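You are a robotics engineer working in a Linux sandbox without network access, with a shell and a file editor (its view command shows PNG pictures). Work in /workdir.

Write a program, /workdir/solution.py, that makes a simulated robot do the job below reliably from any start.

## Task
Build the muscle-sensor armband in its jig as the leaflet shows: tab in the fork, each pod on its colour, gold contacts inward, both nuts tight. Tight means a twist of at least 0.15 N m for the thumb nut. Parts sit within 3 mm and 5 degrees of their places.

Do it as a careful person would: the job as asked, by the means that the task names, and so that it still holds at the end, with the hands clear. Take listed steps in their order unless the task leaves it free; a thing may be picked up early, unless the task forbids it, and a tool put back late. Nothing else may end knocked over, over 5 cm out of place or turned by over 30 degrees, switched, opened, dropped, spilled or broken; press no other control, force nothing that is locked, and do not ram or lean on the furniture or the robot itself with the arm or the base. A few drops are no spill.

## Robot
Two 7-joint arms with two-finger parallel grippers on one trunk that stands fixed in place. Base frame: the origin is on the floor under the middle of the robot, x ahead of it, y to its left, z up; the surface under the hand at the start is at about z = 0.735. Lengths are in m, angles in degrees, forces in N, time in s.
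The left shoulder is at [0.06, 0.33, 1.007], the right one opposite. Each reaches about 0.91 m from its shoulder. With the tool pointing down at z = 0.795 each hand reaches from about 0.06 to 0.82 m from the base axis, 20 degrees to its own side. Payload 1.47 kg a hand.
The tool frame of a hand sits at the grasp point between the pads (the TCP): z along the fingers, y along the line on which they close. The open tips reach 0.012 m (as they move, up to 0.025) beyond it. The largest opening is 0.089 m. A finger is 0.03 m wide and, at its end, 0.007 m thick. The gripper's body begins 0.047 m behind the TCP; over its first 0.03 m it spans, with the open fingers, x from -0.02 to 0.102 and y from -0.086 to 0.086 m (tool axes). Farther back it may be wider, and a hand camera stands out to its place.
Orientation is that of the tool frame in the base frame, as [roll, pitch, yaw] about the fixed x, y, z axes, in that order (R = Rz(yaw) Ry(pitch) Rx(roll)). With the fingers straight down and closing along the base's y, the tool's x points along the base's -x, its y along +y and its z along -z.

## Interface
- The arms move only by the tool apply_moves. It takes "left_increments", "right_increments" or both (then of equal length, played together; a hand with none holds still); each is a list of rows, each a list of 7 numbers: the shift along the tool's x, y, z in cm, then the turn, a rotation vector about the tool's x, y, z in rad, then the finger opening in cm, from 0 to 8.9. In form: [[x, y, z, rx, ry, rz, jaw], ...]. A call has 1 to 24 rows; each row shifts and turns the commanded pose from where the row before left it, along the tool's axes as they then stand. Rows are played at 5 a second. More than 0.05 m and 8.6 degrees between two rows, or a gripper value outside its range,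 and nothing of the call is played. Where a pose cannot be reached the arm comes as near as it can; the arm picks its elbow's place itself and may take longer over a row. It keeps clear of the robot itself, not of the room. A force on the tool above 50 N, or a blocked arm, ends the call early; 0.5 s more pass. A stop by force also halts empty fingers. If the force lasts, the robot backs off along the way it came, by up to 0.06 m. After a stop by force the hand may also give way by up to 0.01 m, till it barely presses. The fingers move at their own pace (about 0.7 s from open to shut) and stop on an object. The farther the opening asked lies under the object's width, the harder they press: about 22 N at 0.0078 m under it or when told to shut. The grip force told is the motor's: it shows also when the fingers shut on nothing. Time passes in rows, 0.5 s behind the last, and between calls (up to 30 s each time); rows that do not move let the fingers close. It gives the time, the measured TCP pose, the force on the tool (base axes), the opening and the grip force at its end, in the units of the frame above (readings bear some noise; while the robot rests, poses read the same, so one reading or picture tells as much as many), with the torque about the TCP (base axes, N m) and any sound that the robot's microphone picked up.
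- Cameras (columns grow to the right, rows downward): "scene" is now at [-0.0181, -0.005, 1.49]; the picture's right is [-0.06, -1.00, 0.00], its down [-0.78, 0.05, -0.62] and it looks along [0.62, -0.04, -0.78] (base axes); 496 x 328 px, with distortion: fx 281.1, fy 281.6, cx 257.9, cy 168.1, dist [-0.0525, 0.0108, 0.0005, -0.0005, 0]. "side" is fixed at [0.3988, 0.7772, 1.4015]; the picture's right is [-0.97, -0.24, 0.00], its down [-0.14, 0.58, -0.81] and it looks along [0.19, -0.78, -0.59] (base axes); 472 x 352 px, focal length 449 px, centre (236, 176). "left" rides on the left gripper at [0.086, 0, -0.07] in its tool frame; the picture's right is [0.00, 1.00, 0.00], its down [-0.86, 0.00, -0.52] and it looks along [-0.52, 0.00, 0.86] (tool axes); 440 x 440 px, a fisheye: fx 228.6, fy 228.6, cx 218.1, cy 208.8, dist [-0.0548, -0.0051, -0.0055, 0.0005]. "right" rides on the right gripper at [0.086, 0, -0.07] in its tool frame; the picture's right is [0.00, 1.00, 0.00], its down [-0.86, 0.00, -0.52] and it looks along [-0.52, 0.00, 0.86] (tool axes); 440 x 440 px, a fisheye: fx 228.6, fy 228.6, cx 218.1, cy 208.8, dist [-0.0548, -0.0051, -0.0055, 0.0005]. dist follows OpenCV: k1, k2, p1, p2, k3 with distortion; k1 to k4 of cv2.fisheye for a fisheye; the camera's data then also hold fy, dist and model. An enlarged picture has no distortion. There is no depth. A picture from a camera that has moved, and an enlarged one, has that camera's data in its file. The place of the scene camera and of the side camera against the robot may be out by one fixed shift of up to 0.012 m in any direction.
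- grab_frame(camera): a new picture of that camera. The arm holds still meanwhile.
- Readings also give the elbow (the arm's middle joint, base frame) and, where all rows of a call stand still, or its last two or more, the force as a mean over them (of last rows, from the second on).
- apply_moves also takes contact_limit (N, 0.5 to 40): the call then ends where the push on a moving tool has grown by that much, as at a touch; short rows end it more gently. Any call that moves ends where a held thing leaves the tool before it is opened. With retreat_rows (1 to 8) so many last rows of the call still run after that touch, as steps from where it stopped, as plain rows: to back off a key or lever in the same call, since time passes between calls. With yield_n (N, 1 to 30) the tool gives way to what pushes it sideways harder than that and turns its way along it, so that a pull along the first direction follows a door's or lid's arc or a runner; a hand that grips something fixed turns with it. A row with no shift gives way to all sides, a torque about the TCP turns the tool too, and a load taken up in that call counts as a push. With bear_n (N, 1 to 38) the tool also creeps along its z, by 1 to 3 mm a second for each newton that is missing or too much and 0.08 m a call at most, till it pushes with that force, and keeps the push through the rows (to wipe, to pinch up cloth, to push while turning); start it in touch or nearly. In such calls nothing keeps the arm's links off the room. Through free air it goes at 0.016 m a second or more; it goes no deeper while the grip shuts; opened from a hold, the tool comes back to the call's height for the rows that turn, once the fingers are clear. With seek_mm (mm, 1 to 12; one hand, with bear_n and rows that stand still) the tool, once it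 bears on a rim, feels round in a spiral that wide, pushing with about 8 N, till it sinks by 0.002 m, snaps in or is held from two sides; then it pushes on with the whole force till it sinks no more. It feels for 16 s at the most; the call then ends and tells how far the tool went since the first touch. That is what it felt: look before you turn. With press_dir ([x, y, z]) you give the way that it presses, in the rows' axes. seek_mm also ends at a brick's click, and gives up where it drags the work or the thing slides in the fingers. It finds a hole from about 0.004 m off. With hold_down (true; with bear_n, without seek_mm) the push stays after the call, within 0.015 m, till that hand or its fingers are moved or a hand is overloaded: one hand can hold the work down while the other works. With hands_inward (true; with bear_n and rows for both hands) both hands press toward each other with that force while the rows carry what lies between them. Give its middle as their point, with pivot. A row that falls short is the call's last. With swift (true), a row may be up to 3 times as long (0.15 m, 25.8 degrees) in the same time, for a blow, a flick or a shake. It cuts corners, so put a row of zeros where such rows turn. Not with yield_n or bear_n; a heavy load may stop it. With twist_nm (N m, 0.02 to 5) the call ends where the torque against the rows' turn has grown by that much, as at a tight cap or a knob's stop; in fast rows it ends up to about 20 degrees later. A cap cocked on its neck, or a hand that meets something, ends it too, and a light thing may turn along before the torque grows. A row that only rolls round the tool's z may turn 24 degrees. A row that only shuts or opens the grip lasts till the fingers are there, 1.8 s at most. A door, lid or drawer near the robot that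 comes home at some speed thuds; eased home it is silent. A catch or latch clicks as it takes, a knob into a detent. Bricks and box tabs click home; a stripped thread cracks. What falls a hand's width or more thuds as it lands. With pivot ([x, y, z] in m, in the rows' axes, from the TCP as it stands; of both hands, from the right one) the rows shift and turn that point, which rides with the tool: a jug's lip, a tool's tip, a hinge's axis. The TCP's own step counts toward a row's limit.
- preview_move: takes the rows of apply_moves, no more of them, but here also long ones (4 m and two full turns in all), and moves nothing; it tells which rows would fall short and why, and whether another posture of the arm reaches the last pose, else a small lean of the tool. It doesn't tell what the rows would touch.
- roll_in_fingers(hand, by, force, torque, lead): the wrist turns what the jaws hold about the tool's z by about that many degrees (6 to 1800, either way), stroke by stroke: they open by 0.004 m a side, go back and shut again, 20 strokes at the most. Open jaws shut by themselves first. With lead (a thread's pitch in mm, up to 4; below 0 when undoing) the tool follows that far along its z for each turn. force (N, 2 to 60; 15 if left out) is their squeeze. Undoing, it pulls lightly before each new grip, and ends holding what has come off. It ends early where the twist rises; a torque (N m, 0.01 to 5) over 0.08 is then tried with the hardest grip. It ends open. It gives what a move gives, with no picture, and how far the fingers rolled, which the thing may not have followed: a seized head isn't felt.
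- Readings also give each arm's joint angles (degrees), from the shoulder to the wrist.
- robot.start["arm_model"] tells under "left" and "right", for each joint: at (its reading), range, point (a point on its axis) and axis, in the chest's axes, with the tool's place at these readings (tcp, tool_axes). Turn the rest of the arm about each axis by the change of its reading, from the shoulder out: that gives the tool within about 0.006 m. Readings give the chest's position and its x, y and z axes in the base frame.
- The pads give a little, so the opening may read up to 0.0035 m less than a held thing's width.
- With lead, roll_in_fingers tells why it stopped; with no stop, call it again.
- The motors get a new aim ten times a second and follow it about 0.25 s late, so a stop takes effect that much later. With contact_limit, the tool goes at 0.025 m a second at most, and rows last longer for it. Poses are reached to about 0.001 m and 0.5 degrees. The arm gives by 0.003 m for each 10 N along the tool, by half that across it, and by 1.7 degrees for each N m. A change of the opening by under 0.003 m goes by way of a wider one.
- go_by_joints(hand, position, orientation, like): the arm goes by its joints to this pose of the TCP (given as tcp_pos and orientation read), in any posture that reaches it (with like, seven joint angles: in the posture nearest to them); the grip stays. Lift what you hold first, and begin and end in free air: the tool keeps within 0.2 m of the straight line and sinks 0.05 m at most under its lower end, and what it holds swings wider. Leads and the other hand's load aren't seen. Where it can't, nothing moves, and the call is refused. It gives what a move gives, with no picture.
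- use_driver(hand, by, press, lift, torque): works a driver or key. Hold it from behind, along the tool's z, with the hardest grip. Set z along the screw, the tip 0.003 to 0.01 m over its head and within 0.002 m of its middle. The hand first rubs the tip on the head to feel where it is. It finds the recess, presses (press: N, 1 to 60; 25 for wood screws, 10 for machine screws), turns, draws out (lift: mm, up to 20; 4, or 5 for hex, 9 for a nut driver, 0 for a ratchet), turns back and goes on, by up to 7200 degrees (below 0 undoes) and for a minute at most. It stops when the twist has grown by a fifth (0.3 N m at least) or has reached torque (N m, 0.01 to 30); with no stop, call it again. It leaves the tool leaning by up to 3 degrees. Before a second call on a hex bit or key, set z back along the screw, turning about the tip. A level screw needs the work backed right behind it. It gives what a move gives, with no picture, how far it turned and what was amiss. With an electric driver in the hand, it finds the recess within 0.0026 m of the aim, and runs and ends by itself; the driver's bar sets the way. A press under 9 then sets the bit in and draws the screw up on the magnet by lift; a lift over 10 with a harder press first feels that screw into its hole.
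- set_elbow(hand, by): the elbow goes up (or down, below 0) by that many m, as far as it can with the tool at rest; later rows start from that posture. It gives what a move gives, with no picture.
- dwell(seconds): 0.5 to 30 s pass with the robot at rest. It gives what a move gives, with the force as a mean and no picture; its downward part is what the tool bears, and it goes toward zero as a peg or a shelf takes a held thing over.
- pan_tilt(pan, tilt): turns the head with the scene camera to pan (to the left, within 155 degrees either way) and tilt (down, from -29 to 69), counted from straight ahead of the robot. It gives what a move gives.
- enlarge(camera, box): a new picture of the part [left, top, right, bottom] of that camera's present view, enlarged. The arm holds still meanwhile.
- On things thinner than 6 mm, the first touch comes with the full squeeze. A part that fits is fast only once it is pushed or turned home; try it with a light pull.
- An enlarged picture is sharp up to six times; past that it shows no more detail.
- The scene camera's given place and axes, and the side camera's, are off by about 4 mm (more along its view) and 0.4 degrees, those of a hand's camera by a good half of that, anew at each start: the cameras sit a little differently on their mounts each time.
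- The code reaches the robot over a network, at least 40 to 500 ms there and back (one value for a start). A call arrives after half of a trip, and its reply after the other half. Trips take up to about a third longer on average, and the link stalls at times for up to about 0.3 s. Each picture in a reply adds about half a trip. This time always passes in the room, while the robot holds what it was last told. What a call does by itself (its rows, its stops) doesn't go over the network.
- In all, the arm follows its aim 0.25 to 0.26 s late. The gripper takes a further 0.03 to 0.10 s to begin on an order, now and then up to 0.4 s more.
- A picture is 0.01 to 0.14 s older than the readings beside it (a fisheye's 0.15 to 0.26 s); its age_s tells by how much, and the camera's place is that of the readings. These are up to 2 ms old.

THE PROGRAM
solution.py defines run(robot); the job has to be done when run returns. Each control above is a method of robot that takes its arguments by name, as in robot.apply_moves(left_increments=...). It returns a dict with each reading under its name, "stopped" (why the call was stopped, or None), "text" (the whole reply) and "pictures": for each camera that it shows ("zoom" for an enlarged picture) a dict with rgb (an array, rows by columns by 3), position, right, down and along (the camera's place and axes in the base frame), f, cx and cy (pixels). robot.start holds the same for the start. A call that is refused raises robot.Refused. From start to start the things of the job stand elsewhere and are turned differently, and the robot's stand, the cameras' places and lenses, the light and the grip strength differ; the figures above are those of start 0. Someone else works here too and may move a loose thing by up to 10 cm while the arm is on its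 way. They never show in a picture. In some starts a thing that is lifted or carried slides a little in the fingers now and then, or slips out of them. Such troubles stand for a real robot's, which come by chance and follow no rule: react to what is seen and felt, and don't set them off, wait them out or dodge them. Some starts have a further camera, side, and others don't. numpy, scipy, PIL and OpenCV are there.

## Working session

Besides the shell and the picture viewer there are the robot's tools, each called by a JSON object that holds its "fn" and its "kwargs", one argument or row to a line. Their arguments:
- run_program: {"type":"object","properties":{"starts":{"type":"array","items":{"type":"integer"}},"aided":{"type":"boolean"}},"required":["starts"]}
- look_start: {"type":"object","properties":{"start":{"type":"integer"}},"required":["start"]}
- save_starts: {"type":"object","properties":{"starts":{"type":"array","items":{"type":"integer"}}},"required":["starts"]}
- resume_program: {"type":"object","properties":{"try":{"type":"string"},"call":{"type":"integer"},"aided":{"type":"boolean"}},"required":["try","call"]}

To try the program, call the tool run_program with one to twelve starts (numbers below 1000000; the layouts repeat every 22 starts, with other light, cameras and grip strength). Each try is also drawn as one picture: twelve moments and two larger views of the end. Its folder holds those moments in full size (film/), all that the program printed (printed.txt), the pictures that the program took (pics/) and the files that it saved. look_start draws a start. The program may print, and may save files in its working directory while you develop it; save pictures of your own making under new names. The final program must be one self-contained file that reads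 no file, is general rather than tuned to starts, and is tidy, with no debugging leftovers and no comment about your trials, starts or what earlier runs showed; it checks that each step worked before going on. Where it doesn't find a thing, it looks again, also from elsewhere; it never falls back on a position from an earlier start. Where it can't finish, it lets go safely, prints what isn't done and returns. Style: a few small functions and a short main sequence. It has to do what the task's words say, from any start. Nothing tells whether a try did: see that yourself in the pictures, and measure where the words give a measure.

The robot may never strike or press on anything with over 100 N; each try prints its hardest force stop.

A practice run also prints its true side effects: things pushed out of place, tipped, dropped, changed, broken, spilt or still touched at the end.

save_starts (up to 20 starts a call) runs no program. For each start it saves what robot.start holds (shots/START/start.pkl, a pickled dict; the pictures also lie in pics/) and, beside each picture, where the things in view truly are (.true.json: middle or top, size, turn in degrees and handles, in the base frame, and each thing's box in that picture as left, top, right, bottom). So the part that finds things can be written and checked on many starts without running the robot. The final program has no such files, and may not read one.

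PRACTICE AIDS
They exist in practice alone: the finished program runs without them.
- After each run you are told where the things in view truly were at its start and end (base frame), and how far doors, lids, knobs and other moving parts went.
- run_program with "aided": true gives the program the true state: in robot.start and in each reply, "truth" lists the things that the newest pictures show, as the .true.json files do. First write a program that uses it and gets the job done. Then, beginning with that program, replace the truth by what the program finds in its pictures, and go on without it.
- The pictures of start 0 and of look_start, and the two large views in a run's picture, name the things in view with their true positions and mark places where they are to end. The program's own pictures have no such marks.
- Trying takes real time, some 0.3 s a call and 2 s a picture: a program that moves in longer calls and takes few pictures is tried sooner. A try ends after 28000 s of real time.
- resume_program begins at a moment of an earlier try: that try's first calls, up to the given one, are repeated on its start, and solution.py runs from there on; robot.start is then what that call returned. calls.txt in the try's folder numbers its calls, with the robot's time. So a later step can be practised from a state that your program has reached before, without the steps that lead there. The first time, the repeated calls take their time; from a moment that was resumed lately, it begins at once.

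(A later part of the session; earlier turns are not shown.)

{"fn": "run_program", "kwargs": {
  "starts": [1,2,3,4],
  "aided": true
}}

```text
start 1: the program ran to its end; ended at 1292 s after 532 calls; force stops 0; side effects: none; picture: runs/013_start1/film.png
truly, at the start (base frame, m): pod ring middle [0.66, 0.335, 0.768], turned 59.0 degrees; top ring middle [0.723, -0.279, 0.74], turned 141.0 degrees; sensor pod middle [0.717, -0.054, 0.762], turned -149.0 degrees; sensor pod middle [0.419, -0.125, 0.762], turned 43.0 degrees; sensor pod middle [0.641, 0.156, 0.77], turned -2.0 degrees; sensor pod middle [0.804, 0.021, 0.762], turned -35.0 degrees; sensor pod middle [0.526, 0.009, 0.762], turned 75.0 degrees; sensor pod middle [0.688, 0.054, 0.77], turned -116.0 degrees; sensor pod middle [0.571, 0.142, 0.762], turned 102.0 degrees; sensor pod middle [0.544, -0.103, 0.762], turned 57.0 degrees; thumb nut middle [0.517, 0.056, 0.742], turned -177.0 degrees; thumb nut middle [0.574, 0.054, 0.742], turned 59.0 degrees
truly, at the end (base frame, m): pod ring middle [0.697, 0.1, 0.776], turned -90.0 degrees; top ring middle [0.723, -0.279, 0.74], turned 141.0 degrees; sensor pod middle [0.735, 0.058, 0.771], turned 37.0 degrees; sensor pod middle [0.754, 0.084, 0.771], turned 72.0 degrees; sensor pod middle [0.754, 0.116, 0.771], turned 108.0 degrees; sensor pod middle [0.735, 0.142, 0.771], turned 143.0 degrees; sensor pod middle [0.526, 0.009, 0.762], turned 75.0 degrees; sensor pod middle [0.475, -0.055, 0.762], turned -135.0 degrees; sensor pod middle [0.655, 0.084, 0.771], turned -71.0 degrees; sensor pod middle [0.674, 0.058, 0.771], turned -36.0 degrees; thumb nut middle [0.517, 0.056, 0.742], turned -177.0 degrees; thumb nut middle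 [0.574, 0.054, 0.742], turned 59.0 degrees
Trying again: the white pod is not where it seemed to be.
Trying again: no grip on the white pod is free.
Trying again: the white pod is not where it seemed to be.
Trying again: the white pod is not where it seemed to be.
Trying again: the white pod is not where it seemed to be.
Trying again: the white pod is not where it seemed to be.
Trying again: no grip on the white pod is free.
Trying again: no grip on the white pod is free.
Trying again: no grip on the white pod is free.
Trying again: no grip on the white pod is free.
Gave up: the white pod does not go into its place. Not done: white pod, purple pod, blue pod, top ring, first nut, second nut

start 2: the program ran to its end; ended at 1804 s after 778 calls; force stops 0; side effects: none; picture: runs/013_start2/film.png
truly, at the start (base frame, m): pod ring middle [0.595, 0.452, 0.768], turned -37.0 degrees; top ring middle [0.461, 0.123, 0.74], turned -136.0 degrees; sensor pod middle [0.626, 0.321, 0.762], turned 153.0 degrees; sensor pod middle [0.653, -0.074, 0.762], turned -141.0 degrees; sensor pod middle [0.821, -0.044, 0.762], turned 138.0 degrees; sensor pod middle [0.626, 0.177, 0.77], turned 80.0 degrees; sensor pod middle [0.476, -0.022, 0.762], turned -2.0 degrees; sensor pod middle [0.889, 0.475, 0.762], turned 151.0 degrees; sensor pod middle [0.762, 0.546, 0.762], turned 41.0 degrees; sensor pod middle [0.704, 0.164, 0.77], turned -141.0 degrees; thumb nut middle [0.474, -0.082, 0.742], turned 157.0 degrees; thumb nut middle [0.665, -0.185, 0.742], turned 132.0 degrees
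truly, at the end (base frame, m): pod ring middle [0.647, 0.201, 0.776], turned -90.0 degrees; top ring middle [0.461, 0.123, 0.74], turned -136.0 degrees; sensor pod middle [0.674, 0.185, 0.755], turned 20.0 degrees; sensor pod middle [0.705, 0.185, 0.771], turned 73.0 degrees; sensor pod middle [0.705, 0.217, 0.771], turned 108.0 degrees; sensor pod middle [0.686, 0.243, 0.771], turned 144.0 degrees; sensor pod middle [0.476, -0.022, 0.762], turned -2.0 degrees; sensor pod middle [0.889, 0.475, 0.762], turned 151.0 degrees; sensor pod middle [0.762, 0.546, 0.762], turned 41.0 degrees; sensor pod middle [0.558, 0.028, 0.762], turned -135.0 degrees; thumb nut middle [0.474, -0.082, 0.742], turned 157.0 degrees; thumb nut middle [0.665, -0.185, 0.742], turned 132.0 degrees
Trying again: the yellow pod is not where it seemed to be.
Trying again: go_by_joints was refused: it found no way there; nothing moved.
While clearing the hands: the left arm has no posture for its next pose.
Trying again: the left arm has no posture for its next pose.
Trying again: go_by_joints was refused: it found no way there; nothing moved.
Trying again: go_by_joints was refused: it found no way there; nothing moved.
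Trying again: no grip on the red pod is free.
Trying again: the red pod is not where it seemed to be.
Trying again: the red pod is not in the fingers.
Trying again: no grip on the red pod is free.
Trying again: no grip on the red pod is free.
Trying again: no grip on the red pod is free.
Gave up: the red pod does not go into its place. Not done: red pod, black pod, white pod, purple pod, blue pod, top ring, first nut, second nut

start 3: the program ran to its end; ended at 1942 s after 830 calls; force stops 0; side effects: sensor table parts bin was pushed out of place; picture: runs/013_start3/film.png
truly, at the start (base frame, m): pod ring middle [0.609, 0.295, 0.768], turned 0.0 degrees; top ring middle [0.496, -0.122, 0.74], turned -90.0 degrees; sensor pod middle [0.774, 0.125, 0.762], turned 78.0 degrees; sensor pod middle [0.638, -0.3, 0.762], turned -44.0 degrees; sensor pod middle [0.732, 0.069, 0.77], turned 17.0 degrees; sensor pod middle [0.567, 0.484, 0.762], turned -142.0 degrees; sensor pod middle [0.434, -0.006, 0.762], turned -71.0 degrees; sensor pod middle [0.496, 0.3, 0.762], turned 28.0 degrees; sensor pod middle [0.578, 0.033, 0.77], turned 158.0 degrees; sensor pod middle [0.471, 0.043, 0.762], turned -98.0 degrees; thumb nut middle [0.605, -0.061, 0.742], turned -54.0 degrees; thumb nut middle [0.77, -0.248, 0.742], turned 73.0 degrees; headphones middle [0.905, -0.44, 0.772], turned -80.0 degrees; insulating tape middle [0.955, -0.3, 0.744], turned -90.0 degrees
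truly, at the end (base frame, m): pod ring middle [0.647, 0.1, 0.776], turned -90.0 degrees; top ring middle [0.655, 0.1, 0.794], turned -90.0 degrees; sensor pod middle [0.686, 0.058, 0.771], turned 36.0 degrees; sensor pod middle [0.705, 0.084, 0.771], turned 72.0 degrees; sensor pod middle [0.705, 0.117, 0.771], turned 108.0 degrees; sensor pod middle [0.686, 0.143, 0.771], turned -37.0 degrees; sensor pod middle [0.625, 0.142, 0.771], turned -144.0 degrees; sensor pod middle [0.606, 0.116, 0.771], turned -108.0 degrees; sensor pod middle [0.606, 0.084, 0.771], turned -72.0 degrees; sensor pod middle [0.625, 0.058, 0.771], turned -36.0 degrees; thumb nut middle [0.626, 0.105, 0.75], turned 125.0 degrees; thumb nut middle [0.77, -0.248, 0.742], turned 73.0 degrees
Trying again: the yellow pod is not in the fingers.
Trying again: the green pod is not in the fingers.
Trying again: no grip on the yellow pod is free.
Trying again: the first nut is not where it seemed to be.
Trying again: the first nut is not where it seemed to be.
Trying again: the first nut is not where it seemed to be.
Trying again: the first nut is not where it seemed to be.
Trying again: the first nut is not where it seemed to be.
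Trying again: the first nut is not where it seemed to be.
Trying again: the first nut is not where it seemed to be.
Trying again: the first nut is not where it seemed to be.
Trying again: the first nut is not where it seemed to be.
Trying again: the first nut is not where it seemed to be.
Gave up: the first nut does not go into its place. Not done: first nut, second nut

start 4: the program ran to its end; ended at 1462 s after 612 calls; force stops 0; side effects: none; picture: runs/013_start4/film.png
truly, at the start (base frame, m): pod ring middle [0.623, 0.282, 0.768], turned -69.0 degrees; top ring middle [0.641, -0.061, 0.74], turned -153.0 degrees; sensor pod middle [0.766, 0.001, 0.762], turned -124.0 degrees; sensor pod middle [0.632, -0.291, 0.762], turned -75.0 degrees; sensor pod middle [0.561, 0.069, 0.77], turned -147.0 degrees; sensor pod middle [0.704, 0.494, 0.762], turned -147.0 degrees; sensor pod middle [0.472, -0.255, 0.762], turned 42.0 degrees; sensor pod middle [0.5, 0.203, 0.762], turned -113.0 degrees; sensor pod middle [0.691, 0.103, 0.77], turned 126.0 degrees; sensor pod middle [0.606, -0.353, 0.762], turned -37.0 degrees; thumb nut middle [0.813, -0.261, 0.742], turned 151.0 degrees; thumb nut middle [0.474, -0.123, 0.742], turned 140.0 degrees
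truly, at the end (base frame, m): pod ring middle [0.647, 0.1, 0.776], turned -90.0 degrees; top ring middle [0.655, 0.101, 0.794], turned 90.0 degrees; sensor pod middle [0.686, 0.058, 0.771], turned 36.0 degrees; sensor pod middle [0.705, 0.085, 0.771], turned 72.0 degrees; sensor pod middle [0.705, 0.117, 0.771], turned 108.0 degrees; sensor pod middle [0.685, 0.143, 0.771], turned 144.0 degrees; sensor pod middle [0.624, 0.143, 0.771], turned -144.0 degrees; sensor pod middle [0.605, 0.116, 0.771], turned -107.0 degrees; sensor pod middle [0.606, 0.084, 0.771], turned -72.0 degrees; sensor pod middle [0.625, 0.058, 0.771], turned -36.0 degrees; thumb nut middle [0.655, 0.047, 0.806], turned 105.0 degrees; thumb nut middle [0.655, 0.153, 0.806], turned 108.0 degrees
Trying again: the left arm was stopped on its way.
The armband is built.
```

```bash
cd /workdir; grep -n -A60 "TRANSFER top ring" runs/013_start4/log.txt | cut -c1-330 | head -150
```

```text
384: 899.9 TRANSFER top ring seat (642.7 -61.5 735.0|yaw 27.2 tilt 0.0)
385- 899.9   plan top ring ('left', '(-42.9 31.2 27.5|yaw 54.0 tilt 0.0)', 0.0185, '(590.3 -53.4 762.5|yaw 81.2 tilt 0.0)') real 0.9
386- 908.0      jump 457 left (590.3 -53.4 847.0|yaw 81.2 tilt 0.0) d[ 0.1 -0.3 -0. ] r[0.  0.1 0.2] elbow [0.2541, 0.1898, 1.1832]
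387- 909.2      move 458 left 1 {'step': 0.02} (550.1 -47.3 847.2|yaw 81.4 tilt 0.1) d[-0.7 -0.   0.2] r[0.  0.1 0.2] F [-0.2, 0.9, 0.3] gap 29.9 0.0 ey 0.20 q3 0 q7 119 
388- 912.8      move 461 left 1 {'step': 0.02} (629.4 -59.5 846.0|yaw 81.4 tilt 0.2) d[-0.4 -0.  -1. ] r[0.  0.2 0.2] F [0.5, 0.7, 0.8] gap 29.9 0.0 ey 0.18 q3 -0 q7 116 
389- 914.4   inspect top ring o061 g0.89 m509 (641.8 -61.4 735.0|yaw 27.2 tilt 0.4) d[-0.9  0.1 -0.1] r[-0.4 -0.1 -0. ]
390- 914.4   plan top ring ('left', '(-42.9 31.2 27.5|yaw 54.0 tilt 0.0)', 0.0185, '(589.4 -53.1 762.3|yaw 81.2 tilt 0.4)') real 0.6
391- 920.5      jump 464 left (589.2 -52.7 847.2|yaw 81.2 tilt 0.4) d[0.  0.1 0. ] r[ 0.  -0.3  0.2] elbow [0.2516, 0.1911, 1.1879]
392- 922.0      move 465 left 1 {'step': 0.01} (589.6 -52.4 812.8|yaw 81.4 tilt 0.5) d[0.4 0.4 0.5] r[ 0.  -0.2  0.2] F [-0.2, -0.1, 0.2] gap 29.9 0.1 ey 0.19 q3 -0 q7 117 
393- 925.2      move 466 left 1 {'step': 0.004, 'contact_limit': 5} (589.5 -53.4 763.4|yaw 81.4 tilt 0.5) d[ 0.1 -0.3  1.1] r[ 0.  -0.2  0.2] F [1.2, -0.5, -0.1] gap 29.9 0.0 ey 0.18 q3 -0 q7 117 
394- 926.3      move 467 left 1 {} (589.5 -53.4 763.4|yaw 81.4 tilt 0.5) d[ 0.1 -0.3  1.1] r[ 0.  -0.2  0.2] F [-0.5, 1.2, -0.9] gap 18.3 21.5 ey 0.18 q3 -1 q7 117 
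395- 928.4      move 468 left 2 {'step': 0.015} (589.0 -53.3 851.9|yaw 81.4 tilt 0.4) d[-0.4 -0.2  0.4] r[ 0.  -0.1  0.2] F [-0.6, -0.1, -0.1] gap 18.3 22.3 ey 0.19 q3 -1 q7 117 
396- 931.1    call 469 go_by_joints {'hand': 'left', 'position': [0.6863847471445832, 0.14266032341660093, 0.8512625465378582], 'like': [16.678550580992532, 42.987776011259555, 0.0, 74.13404484452991, 0.013563299919529516, 63.057359191038785, -18.934121910481032], 'orientation': [179.93229062342826, 0.16648105187793175, -35.5894
397- 931.1 TROUBLE the left arm was stopped on its way
398- 932.1      move 470 left 1 {} (658.3 67.2 852.0|yaw 7.4 tilt 0.4) d[-1.7 -3.4  0.3] r[-0.2  0.1 -0.3] F [0.1, 0.2, -0.5] gap 14.7 0.0 ey 0.24 q3 0 q7 31 STOP
399- 933.8      move 471 left 2 {'step': 0.015} (658.3 67.4 920.9|yaw 7.4 tilt 0.4) d[-0.2 -0.2 -1.1] r[0. 0. 0.] F [0.0, 0.3, 0.0] gap 14.7 0.0 ey 0.24 q3 0 q7 31 
400- 936.5      jump 472 left (270.0 450.0 1020.0|yaw 0.0 tilt 0.0) d[-0.2  0.4  0.2] r[ 0.1 -0.2  0.1] elbow [-0.1005, 0.2397, 1.2378]
401- 936.5 state 472
402- 936.5 survey o062 real 12 total 1761
403- 936.5   found top ring 0.97 (650.9 -56.1 735.0|yaw 5.1 tilt 0.0)
404- 936.5   plan top ring ('left', '(-42.9 31.2 27.5|yaw 54.0 tilt 0.0)', 0.0185, '(605.4 -28.8 762.5|yaw 59.1 tilt 0.0)') real 0.7
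405: 936.5 TRANSFER top ring seat (650.9 -56.1 735.0|yaw 5.1 tilt 0.0)
406- 936.5   plan top ring ('left', '(-42.9 31.2 27.5|yaw 54.0 tilt 0.0)', 0.0185, '(605.4 -28.8 762.5|yaw 59.1 tilt 0.0)') real 0.8
407- 947.2      jump 479 left (605.4 -28.8 847.0|yaw 59.1 tilt 0.0) d[ 0.3 -0.5 -0.6] r[ 0.  -0.  -0.1] elbow [0.2601, 0.2007, 1.1855]
408- 948.2      move 480 left 1 {'step': 0.02} (571.4 -7.4 846.0|yaw 59.1 tilt 0.1) d[ 0.3  0.9 -1. ] r[-0.1 -0.1 -0. ] F [0.1, -0.3, -0.5] gap 29.7 0.0 ey 0.22 q3 0 q7 93 
409- 951.8      move 483 left 1 {'step': 0.02} (640.0 -49.4 845.7|yaw 59.1 tilt 0.0) d[ 0.3 -0.  -1.3] r[ 0. -0. -0.] F [0.2, -0.4, 0.4] gap 29.7 0.0 ey 0.19 q3 0 q7 92 
410- 953.4   inspect top ring o063 g0.78 m394 (649.7 -56.0 735.5|yaw 5.1 tilt 0.1) d[-1.2  0.1  0.5] r[ 0.1 -0.1  0. ]
411- 953.4   plan top ring ('left', '(-42.9 31.2 27.5|yaw 54.0 tilt 0.0)', 0.0185, '(604.2 -28.8 763.0|yaw 59.1 tilt 0.1)') real 0.7
412- 959.8      jump 486 left (604.1 -28.9 847.1|yaw 59.1 tilt 0.1) d[ 0.2 -0.1  1.2] r[-0.2  0.  -0. ] elbow [0.2578, 0.1995, 1.1873]
413- 961.4      move 487 left 1 {'step': 0.01} (604.1 -28.7 812.9|yaw 59.1 tilt 0.0) d[-0.   0.2 -0.1] r[-0.1  0.1 -0. ] F [0.6, -0.8, -0.2] gap 29.7 0.0 ey 0.20 q3 0 q7 92 
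414- 964.6      move 488 left 1 {'step': 0.004, 'contact_limit': 5} (603.6 -28.3 763.6|yaw 59.1 tilt 0.0) d[-0.6  0.5  0.6] r[-0.1  0.1 -0. ] F [0.8, 0.1, 0.4] gap 29.7 0.3 ey 0.19 q3 0 q7 92 
415- 965.7      move 489 left 1 {} (603.6 -28.3 763.8|yaw 59.1 tilt 0.0) d[-0.6  0.5  0.8] r[-0.1  0.1 -0. ] F [0.6, -0.1, 0.8] gap 18.6 22.5 ey 0.19 q3 0 q7 92 
416- 967.9      move 490 left 2 {'step': 0.015} (605.0 -29.0 852.3|yaw 59.1 tilt 0.0) d[ 0.8 -0.2  1.7] r[-0.1  0.1 -0. ] F [0.5, -0.2, -1.7] gap 18.6 22.4 ey 0.20 q3 -0 q7 92 
417- 971.0      jump 491 left (687.2 143.2 851.1|yaw -35.8 tilt 0.4) d[-0.3 -0.4 -0.2] r[0.2 0.2 0.2] elbow [0.2914, 0.2623, 1.1835]
418- 972.6   measure top ring o064 g0.86 m414 g0.86 m414 (657.3 99.7 821.8|yaw -89.3 tilt 0.8) in tool d[ 1.3 -1.5  0.7] r[ 0.  -0.3 -0.2]
419- 975.9      move 494 left 1 {} (686.1 142.7 851.0|yaw -36.0 tilt 0.2) d[ 0.7 -0.2 -0.4] r[-0.  -0.2  0.1] F [-1.0, 0.0, 0.2] gap 18.6 22.5 ey 0.27 q3 2 q7 -19 
420- 977.1      move 495 left 1 {'step': 0.004, 'contact_limit': 4} (686.2 143.6 841.0|yaw -36.0 tilt 0.2) d[ 0.8  0.7 -0. ] r[-0.  -0.2  0.1] F [-0.5, -0.7, 0.5] gap 18.6 22.4 ey 0.26 q3 2 q7 -19 
421- 983.6      move 497 left 1 {'step': 0.001, 'contact_limit': 4} (685.7 142.8 818.4|yaw -36.0 tilt 0.1) d[ 0.3 -0.1  2.4] r[-0.2 -0.   0.1] F [2.0, 1.5, 5.0] gap 18.6 22.5 ey 0.27 q3 2 q7 -19 
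422- 983.6   lower: left 0.4
423- 985.1      move 498 left 1 {} (685.4 142.9 818.2|yaw -36.0 tilt 0.1) d[0.  0.  2.2] r[-0.2 -0.   0.1] F [0.7, -0.1, 0.5] gap 23.5 0.0 ey 0.27 q3 2 q7 -19 
424- 987.0      move 499 left 2 {'step': 0.015} (685.7 143.2 886.3|yaw -36.0 tilt 0.1) d[0.4 0.5 0.3] r[-0.2 -0.   0.1] F [0.9, -0.2, 0.6] gap 23.5 0.2 ey 0.27 q3 2 q7 -19 
425- 988.2      move 500 left 1 {'step': 0.02} (708.4 175.6 885.8|yaw -36.0 tilt 0.1) d[-0.5  0.6 -0.3] r[-0.2 -0.   0.1] F [-0.2, 0.7, -0.2] gap 23.5 0.2 ey 0.28 q3 2 q7 -22 
426- 991.7      move 503 left 1 {'step': 0.02} (660.9 110.1 886.7|yaw -36.0 tilt 0.1) d[-0.9 -0.3  0.8] r[-0.2 -0.   0.1] F [0.1, -0.2, -0.1] gap 23.5 0.0 ey 0.26 q3 3 q7 -15 
427- 993.4   inspect top ring o065 g0.89 m501 (655.4 99.9 789.1|yaw -89.7 tilt 0.1) d[-0.2  0.1  0. ] r[-0.2 -0.   0. ]
428- 993.4 RESULT top ring done (655.4 99.9 789.1|yaw -89.7 tilt 0.1)
429- 993.4 state 505
430-1001.8      jump 506 left (270.0 450.0 1020.0|yaw 0.0 tilt 0.0) d[-0.6  0.2  0.2] r[-0.1 -0.2  0.1] elbow [-0.1005, 0.2389, 1.2403]
431-1001.8 survey o066 real 20 total 1886
432-1001.8   plan first nut ('right', '(1.3 -0.0 32.2|yaw -0.0 tilt 15.0)', 0.0218, '(816.3 -260.5 767.2|yaw -0.4 tilt 15.0)') real 0.7
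433-1001.8 TRANSFER first nut seat (815.1 -260.5 735.0|yaw -0.4 tilt 0.0)
434-1001.8   plan first nut ('right', '(1.3 -0.0 32.2|yaw -0.0 tilt 15.0)', 0.0218, '(816.3 -260.5 767.2|yaw -0.4 tilt 15.0)') real 0.6
435-1008.7      jump 513 right (798.2 -260.4 850.2|yaw -0.4 tilt 15.0) d[ 0.3  0.4 -0.6] r[0.2 0.1 0.2] elbow [0.3217, -0.3035, 1.1469]
436-1010.0      move 514 right 1 {'step': 0.02} (798.1 -220.2 851.0|yaw -0.3 tilt 14.9) d[-0.4  0.2  0.8] r[0.1 0.1 0.2] F [-0.4, -0.1, 0.0] gap 32.8 0.1 ey -0.29 q3 -0 q7 11 
437-1013.5      move 517 right 1 {'step': 0.02} (796.8 -299.8 850.3|yaw -0.4 tilt 14.9) d[-1.1  0.6  0.1] r[0.  0.1 0. ] F [-0.2, 0.0, 1.5] gap 32.8 0.1 ey -0.32 q3 0 q7 4 
438-1015.2   inspect first nut o067 g0.88 m64 (813.1 -260.7 735.5|yaw 1.2 tilt 0.6) d[-2.  -0.2  0.5] r[-0.2 -0.5  1.7]
439-1015.2   plan first nut ('right', '(1.3 -0.0 32.2|yaw -0.0 tilt 15.0)', 0.0218, '(814.0 -260.6 767.7|yaw 1.3 tilt 15.5)') real 0.6
440-1018.5      jump 520 right (795.3 -260.8 850.3|yaw 1.3 tilt 15.5) d[ 0.  -1.  -0.3] r[-0.1  0.  -0.2] elbow [0.3191, -0.304, 1.1537]
441-1020.7      move 521 right 1 {'step': 0.01} (800.7 -260.8 815.8|yaw 1.1 tilt 15.5) d[ 0.1 -0.  -0.1] r[-0.1  0.  -0.2] F [-0.8, -0.5, -0.2] gap 32.8 0.2 ey -0.31 q3 0 q7 6 
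442-1024.0      move 522 right 1 {'step': 0.004, 'contact_limit': 5} (814.1 -260.3 768.5|yaw 1.2 tilt 15.5) d[0.1 0.3 0.8] r[-0.1  0.  -0.1] F [0.8, -0.5, 0.9] gap 32.8 0.0 ey -0.30 q3 0 q7 6 
443-1025.0      move 523 right 1 {} (813.8 -260.1 767.8|yaw 1.2 tilt 15.4) d[-0.2  0.5  0.1] r[-0.1  0.1 -0.1] F [0.2, 0.0, 0.6] gap 21.8 24.6 ey -0.30 q3 0 q7 6 
444-1027.2      move 524 right 2 {'step': 0.015} (814.3 -261.1 858.5|yaw 1.2 tilt 15.4) d[ 0.3 -0.5 -0.2] r[-0.1  0.1 -0.1] F [-0.3, 0.4, -0.4] gap 21.8 25.1 ey -0.30 q3 0 q7 6 
445-1029.3      jump 525 right (499.1 50.5 858.6|yaw -0.1 tilt 14.9) d[-0.2 -0.4  0.7] r[ 0.1 -0.  -0. ] elbow [0.1731, -0.2226, 1.2602]
446-1030.9   measure first nut o068 g0.46 m23 g0.47 m24 (497.2 51.0 825.9|yaw -0.1 tilt 1.5) in tool d[-0.7 -0.9 -0. ] r[ 1.3 -0.8  0.4]
447-1033.2      move 528 right 1 {} (499.1 49.7 860.7|yaw 0.2 tilt 15.6) d[-0.2 -0.2  0.5] r[ 0.1 -0.  -0.2] F [-0.2, -0.8, 0.2] gap 21.8 24.5 ey -0.22 q3 -0 q7 57 
448-1038.3      move 529 right 1 {'step': 0.004, 'contact_limit': 4} (500.6 50.4 774.1|yaw 0.2 tilt 15.6) d[ 1.3  0.5 -0.4] r[ 0.1 -0.  -0.2] F [-0.2, 0.1, -1.0] gap 21.8 24.3 ey -0.19 q3 -3 q7 62 
449-1040.7      move 530 right 1 {'step': 0.001, 'contact_limit': 4} (501.0 50.6 767.7|yaw 0.2 tilt 15.6) d[1.7 0.7 1.2] r[ 0.2 -0.  -0.1] F [-0.7, -0.3, 2.6] gap 21.8 24.6 ey -0.19 q3 -3 q7 62 
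450-1040.7   lower: left -0.8
451-1041.8      move 531 right 1 {} (500.7 50.5 765.1|yaw 0.2 tilt 15.6) d[ 1.4  0.6 -1.4] r[ 0.2 -0.  -0.1] F [0.8, -0.4, -0.3] gap 26.6 0.0 ey -0.18 q3 -3 q7 62 
452-1043.8      move 532 right 2 {'step': 0.015} (480.9 52.0 849.1|yaw 0.2 tilt 15.6) d[ 0.5  0.6 -1.6] r[ 0.2 -0.  -0.1] F [0.1, -0.7, -0.8] gap 26.6 0.1 ey -0.22 q3 -1 q7 60 
453-1045.1      move 533 right 1 {'step': 0.02} (482.2 92.6 849.1|yaw 0.2 tilt 15.6) d[ 1.8  1.2 -0.7] r[ 0.1 -0.  -0.2] F [0.3, 0.3, -0.8] gap 26.6 0.2 ey -0.20 q3 0 q7 62 
454-1048.5      move 536 right 1 {'step': 0.02} (482.4 12.4 850.0|yaw 0.2 tilt 15.6) d[ 1.9  1.  -1.6] r[ 0.2 -0.  -0.1] F [1.3, -1.0, -0.1] gap 26.6 0.0 ey -0.24 q3 -1 q7 57 
455-1050.1   inspect first nut o069 g0.84 m60 (500.5 50.1 735.8|yaw 0.3 tilt 0.8) d[2.5 0.1 0.7] r[-0.5 -0.6  0.3]
456-1050.1 RESULT first nut not seated (500.5 50.1 735.8|yaw 0.3 tilt 0.8)
457-1050.1 state 538
458-1053.5      jump 539 right (270.0 -330.0 1020.0|yaw 0.0 tilt 0.0) d[-0.1 -0.5  0.2] r[ 0.1 -0.1 -0.1] elbow [-0.1519, -0.3323, 1.2132]
459-1053.5 survey o070 real 12 total 1968
460-1053.5   plan first nut ('right', '(0.0 0.0 29.0|yaw -0.0 tilt 0.0)', 0.0218, '(500.2 50.4 764.8|yaw 0.3 tilt 0.8)') real 3.3
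461-1053.5 TRANSFER first nut seat (500.5 50.1 735.8|yaw 0.3 tilt 0.8)
462-1053.5   plan first nut ('right', '(0.0 0.0 29.0|yaw -0.0 tilt 0.0)', 0.0218, '(500.2 50.4 764.8|yaw 0.3 tilt 0.8)') real 3.8
463-1064.4      jump 546 right (499.5 51.0 847.3|yaw 0.3 tilt 0.8) d[-0.1 -0.6 -0.1] r[-0.1  0.1 -0.1] elbow [0.2061, -0.2085, 1.2387]
464-1065.6      move 547 right 1 {'step': 0.02} (499.9 91.0 847.3|yaw 0.2 tilt 0.8) d[ 0.6 -0.   0.3] r[-0.1  0.1 -0.1] F [0.0, -0.5, 0.1] gap 32.4 0.1 ey -0.19 q3 2 q7 45 
465-1069.1      move 550 right 1 {'step': 0.02} (499.0 11.4 848.6|yaw 0.2 tilt 0.7) d[-0.7  0.3  0.9] r[ 0.   0.1 -0.1] F [-0.5, -0.7, 0.1] gap 32.4 0.0 ey -0.23 q3 2 q7 39 
```

View /workdir/runs/013_start4/film.png

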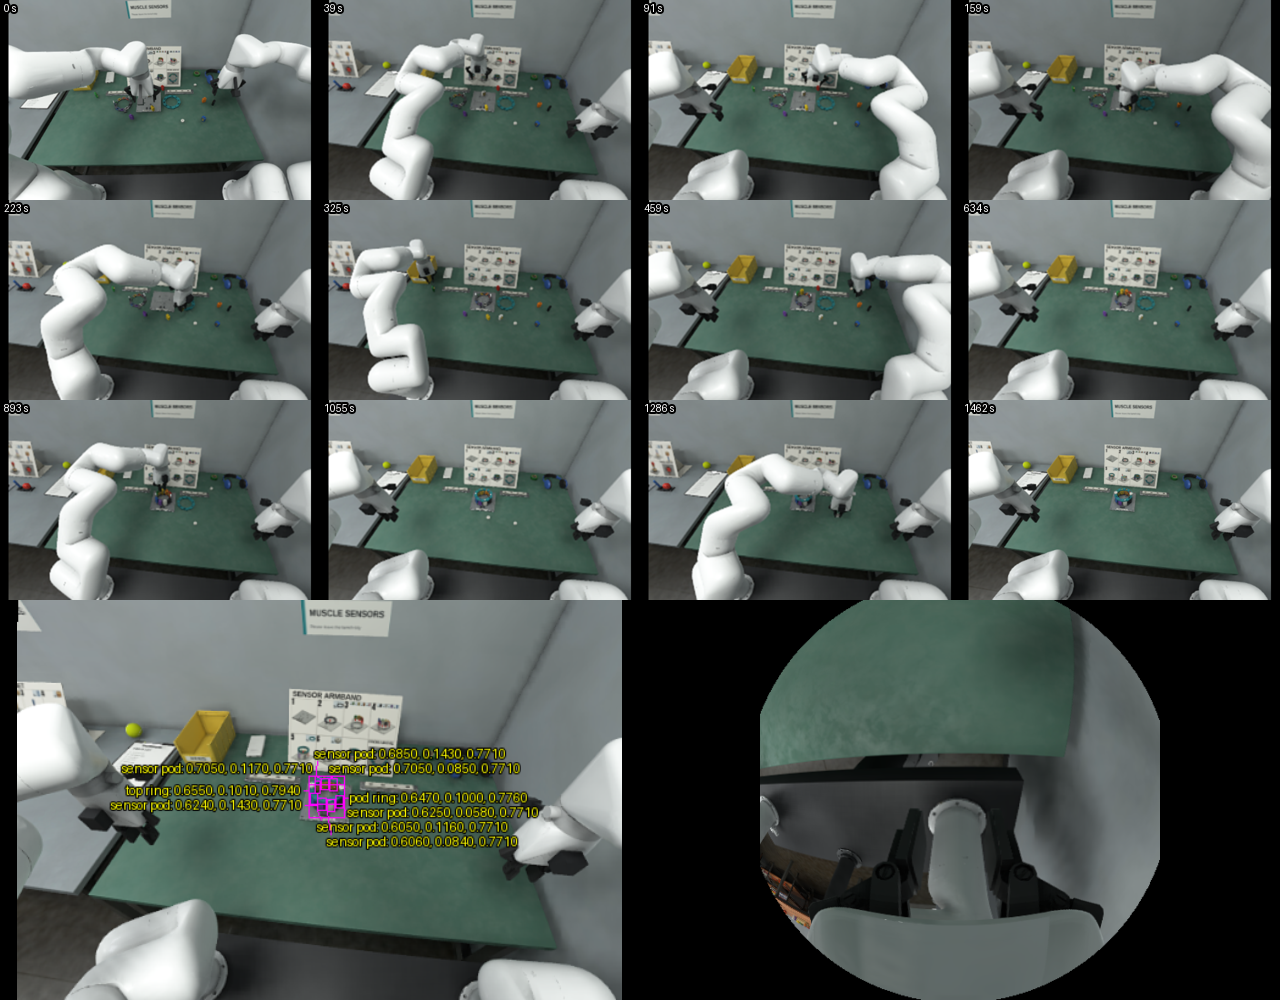

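```bash
cd /workdir && sed -n '465,600p' runs/013_start4/log.txt | grep -v "jump\|plan" | cut -c1-700 | grep -n -B9 -A8 "roll_in" | cut -c1-700; sed -n 396p runs/013_start4/log.txt | cut -c330-
```

```text
4-1080.3      move 555 right 1 {'step': 0.004, 'contact_limit': 5} (500.3 50.9 764.6|yaw -0.5 tilt 0.8) d[-0.1  0.5 -0.3] r[-0.2  0.1  0.1] F [0.5, 0.3, 0.0] gap 32.4 0.1 ey -0.19 q3 2 q7 43 
5-1081.3      move 556 right 1 {} (500.3 50.8 764.5|yaw -0.5 tilt 0.7) d[-0.1  0.4 -0.4] r[-0.2  0.2  0.1] F [-0.8, -0.6, -0.3] gap 21.5 25.2 ey -0.19 q3 2 q7 43 
6-1083.2      move 557 right 2 {'step': 0.015} (499.8 48.9 850.5|yaw -0.5 tilt 0.7) d[-0.6 -1.5 -0.3] r[-0.2  0.2  0.1] F [-0.6, -0.5, -0.9] gap 21.5 25.1 ey -0.21 q3 2 q7 43 
7-1086.9   measure first nut o072 g0.60 m33 g0.59 m31 (655.7 48.1 821.4|yaw -0.2 tilt 0.7) in tool d[-0.4 -0.7  0.6] r[-0.5 -0.7  0.5]
8-1089.3      move 561 right 1 {} (655.9 46.1 851.4|yaw 0.9 tilt 0.7) d[-0.1  0.3  0.7] r[0.2 0.2 0.2] F [0.5, -0.6, -0.2] gap 21.5 24.3 ey -0.18 q3 2 q7 32 
9-1090.6      move 562 right 1 {'step': 0.004, 'contact_limit': 4} (656.1 46.2 840.6|yaw 0.9 tilt 0.7) d[0.1 0.4 0.4] r[0.2 0.2 0.2] F [-0.2, -0.2, -0.3] gap 21.5 24.4 ey -0.18 q3 2 q7 32 
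10-1093.2    call 563 apply_moves {'contact_limit': 4} stopped: stopped in row 10 (right hand): the force on the tool changed by as much as was asked; the commanded pose now lies on the row's line, as far along as the tool got | right joints allow a turn about the tool's z of: [150.0, -220.0] / stopped in row 10 (right hand): the force on the tool changed by as much as was asked; the commanded pose now lies on the row's line, as far along as the tool got
11-1093.2      move 563 right 1 {'step': 0.001, 'contact_limit': 4} (656.0 46.7 833.4|yaw 0.9 tilt 0.6) d[0.  0.9 8.2] r[0.1 0.2 0.2] F [1.4, 0.5, 0.3] gap 21.3 25.0 ey -0.18 q3 2 q7 32 STOP
12-1093.2   lower: left 6.2
13:1152.6    call 564 roll_in_fingers {'hand': 'right', 'by': 1800, 'force': 15, 'torque': 0.25, 'lead': 0.8} stopped: None | fingers rolled: 1030.0 / strokes: 7
14:1221.2    call 565 roll_in_fingers {'hand': 'right', 'by': 1800, 'force': 15, 'torque': 0.25, 'lead': 0.8} stopped: None | fingers rolled: 1080.0 / strokes: 7
15:1245.1    call 566 roll_in_fingers {'hand': 'right', 'by': 1800, 'force': 15, 'torque': 0.25, 'lead': 0.8} stopped: the twist at the wrist rose to the torque asked for | fingers rolled: 107.0 / strokes: 3 / stopped: the twist at the wrist rose to the torque asked for
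16-1246.1      move 567 right 1 {} (653.9 47.3 828.9|yaw -5.6 tilt 0.8) d[0. 0. 0.] r[0. 0. 0.] F [0.2, 0.1, -1.4] gap 37.3 0.0 ey -0.18 q3 1 q7 39 
17-1248.1      move 568 right 2 {'step': 0.015} (653.0 47.5 898.4|yaw -5.6 tilt 0.8) d[ 0.  -0.1 -0.5] r[0. 0. 0.] F [-0.1, -1.0, 0.2] gap 37.3 0.0 ey -0.18 q3 1 q7 39 
18-1249.2      move 569 right 1 {'step': 0.02} (640.7 75.5 898.2|yaw -5.6 tilt 0.9) d[ 0.1 -0.6 -0.6] r[-0.1  0.  -0. ] F [0.5, -0.1, -1.0] gap 37.3 0.1 ey -0.17 q3 1 q7 41 
19-1252.8      move 572 right 1 {'step': 0.02} (648.9 6.5 899.8|yaw -5.6 tilt 0.8) d[-0.1 -1.3  0.8] r[0. 0. 0.] F [-0.6, 0.4, 0.5] gap 37.3 0.0 ey -0.21 q3 1 q7 36 
20-1254.4   inspect first nut o073 g0.85 m63 (655.4 47.2 799.7|yaw 0.2 tilt 0.1) d[-0.5  0.5  0.9] r[-0.4 -0.1 -0.1]
21-1254.4 RESULT first nut done (655.4 47.2 799.7|yaw 0.2 tilt 0.1)
22-1254.4 state 574
23-1258.9 survey o074 real 17 total 2456
--
29-1282.9      move 591 left 1 {'step': 0.004, 'contact_limit': 5} (474.9 -123.0 764.8|yaw -2.3 tilt 0.3) d[0.  0.7 1. ] r[ 0.1  0.  -0.1] F [0.0, 0.2, 0.5] gap 32.9 0.1 ey 0.16 q3 2 q7 46 
30-1284.0      move 592 left 1 {} (474.9 -123.0 764.9|yaw -2.3 tilt 0.3) d[0.  0.7 1.1] r[ 0.1  0.  -0.1] F [-0.4, -0.1, 0.5] gap 20.8 22.0 ey 0.16 q3 2 q7 46 
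31-1286.1      move 593 left 2 {'step': 0.015} (473.8 -122.8 852.4|yaw -2.3 tilt 0.3) d[-1.1  0.9  0.2] r[ 0.1  0.  -0.1] F [-0.1, -0.5, -0.7] gap 20.8 22.5 ey 0.18 q3 2 q7 46 
32-1290.2   measure second nut o076 g0.53 m25 g0.55 m27 (655.1 151.8 821.9|yaw -0.6 tilt 1.6) in tool d[-0.9 -0.4  0. ] r[ 0.7 -1.4  0.7]
33-1293.5      move 597 left 1 {} (654.8 153.5 851.9|yaw 1.0 tilt 1.1) d[-0.7 -0.2 -0.1] r[0.2 0.1 0.1] F [-0.2, -0.1, -0.3] gap 20.8 22.0 ey 0.27 q3 -0 q7 18 
34-1294.8      move 598 left 1 {'step': 0.004, 'contact_limit': 4} (655.4 153.4 841.9|yaw 1.0 tilt 1.1) d[-0.1 -0.3  0.2] r[0.2 0.1 0.1] F [-0.7, -0.3, -0.1] gap 20.8 22.6 ey 0.27 q3 -0 q7 18 
35-1298.4    call 599 apply_moves {'contact_limit': 4} stopped: stopped in row 15 (left hand): the force on the tool changed by as much as was asked; the commanded pose now lies on the row's line, as far along as the tool got | left joints allow a turn about the tool's z of: [220.0, -180.0] / stopped in row 15 (left hand): the force on the tool changed by as much as was asked; the commanded pose now lies on the row's line, as far along as the tool got
36-1298.4      move 599 left 1 {'step': 0.001, 'contact_limit': 4} (655.5 153.7 833.4|yaw 1.1 tilt 1.0) d[0.  0.  6.7] r[0.2 0.2 0.2] F [0.8, -0.4, 0.3] gap 20.8 22.7 ey 0.27 q3 -0 q7 18 STOP
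37-1298.4   lower: left 4.7
38:1359.6    call 600 roll_in_fingers {'hand': 'left', 'by': 1800, 'force': 15, 'torque': 0.25, 'lead': 0.8} stopped: None | fingers rolled: 1100.0 / strokes: 7
39:1427.5    call 601 roll_in_fingers {'hand': 'left', 'by': 1800, 'force': 15, 'torque': 0.25, 'lead': 0.8} stopped: None | fingers rolled: 1080.0 / strokes: 7
40:1446.7    call 602 roll_in_fingers {'hand': 'left', 'by': 1800, 'force': 15, 'torque': 0.25, 'lead': 0.8} stopped: the twist at the wrist rose to the torque asked for | fingers rolled: 2.0 / strokes: 2 / stopped: the twist at the wrist rose to the torque asked for
41-1447.8      move 603 left 1 {} (654.4 153.9 830.0|yaw -36.8 tilt 1.0) d[0. 0. 0.] r[0. 0. 0.] F [-0.2, -0.5, 0.0] gap 37.1 0.1 ey 0.29 q3 8 q7 -17 
42-1449.4      move 604 left 2 {'step': 0.015} (654.2 154.6 899.6|yaw -36.8 tilt 1.1) d[ 0.6 -0.3 -0.4] r[-0.1 -0.1  0. ] F [0.1, -0.3, -0.5] gap 37.1 0.0 ey 0.29 q3 9 q7 -18 
43-1450.7      move 605 left 1 {'step': 0.02} (677.2 186.8 900.8|yaw -36.8 tilt 1.2) d[-0.4 -0.2  1. ] r[-0.1 -0.  -0. ] F [-0.4, 0.2, 0.3] gap 37.1 0.0 ey 0.30 q3 8 q7 -22 
44-1454.2      move 608 left 1 {'step': 0.02} (629.1 123.3 900.6|yaw -36.8 tilt 1.0) d[-0.6  0.4  0.4] r[0. 0. 0.] F [-0.3, -0.3, 1.0] gap 37.1 0.2 ey 0.28 q3 10 q7 -14 
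45-1455.9   inspect second nut o077 g0.91 m70 (655.5 153.0 799.4|yaw 2.8 tilt 0.6) d[0.  0.3 0.1] r[-0.6  0.4  2.6]
46-1455.9 RESULT second nut done (655.5 153.0 799.4|yaw 2.8 tilt 0.6)
47-1459.4      move 611 left 2 {'step': 0.015} (628.5 123.7 969.9|yaw -36.8 tilt 1.1) d[-0.4 -0.2 -0.3] r[-0.1 -0.1  0. ] F [0.2, 0.7, 0.2] gap 37.1 0.0 ey 0.28 q3 10 q7 -15 
48-1461.8 END real 2914
9887351]} stopped: stopped (left hand): the held thing left the tool; the commanded pose is now the measured one | stopped (left hand): the held thing left the tool; the commanded pose is now the measured one
```

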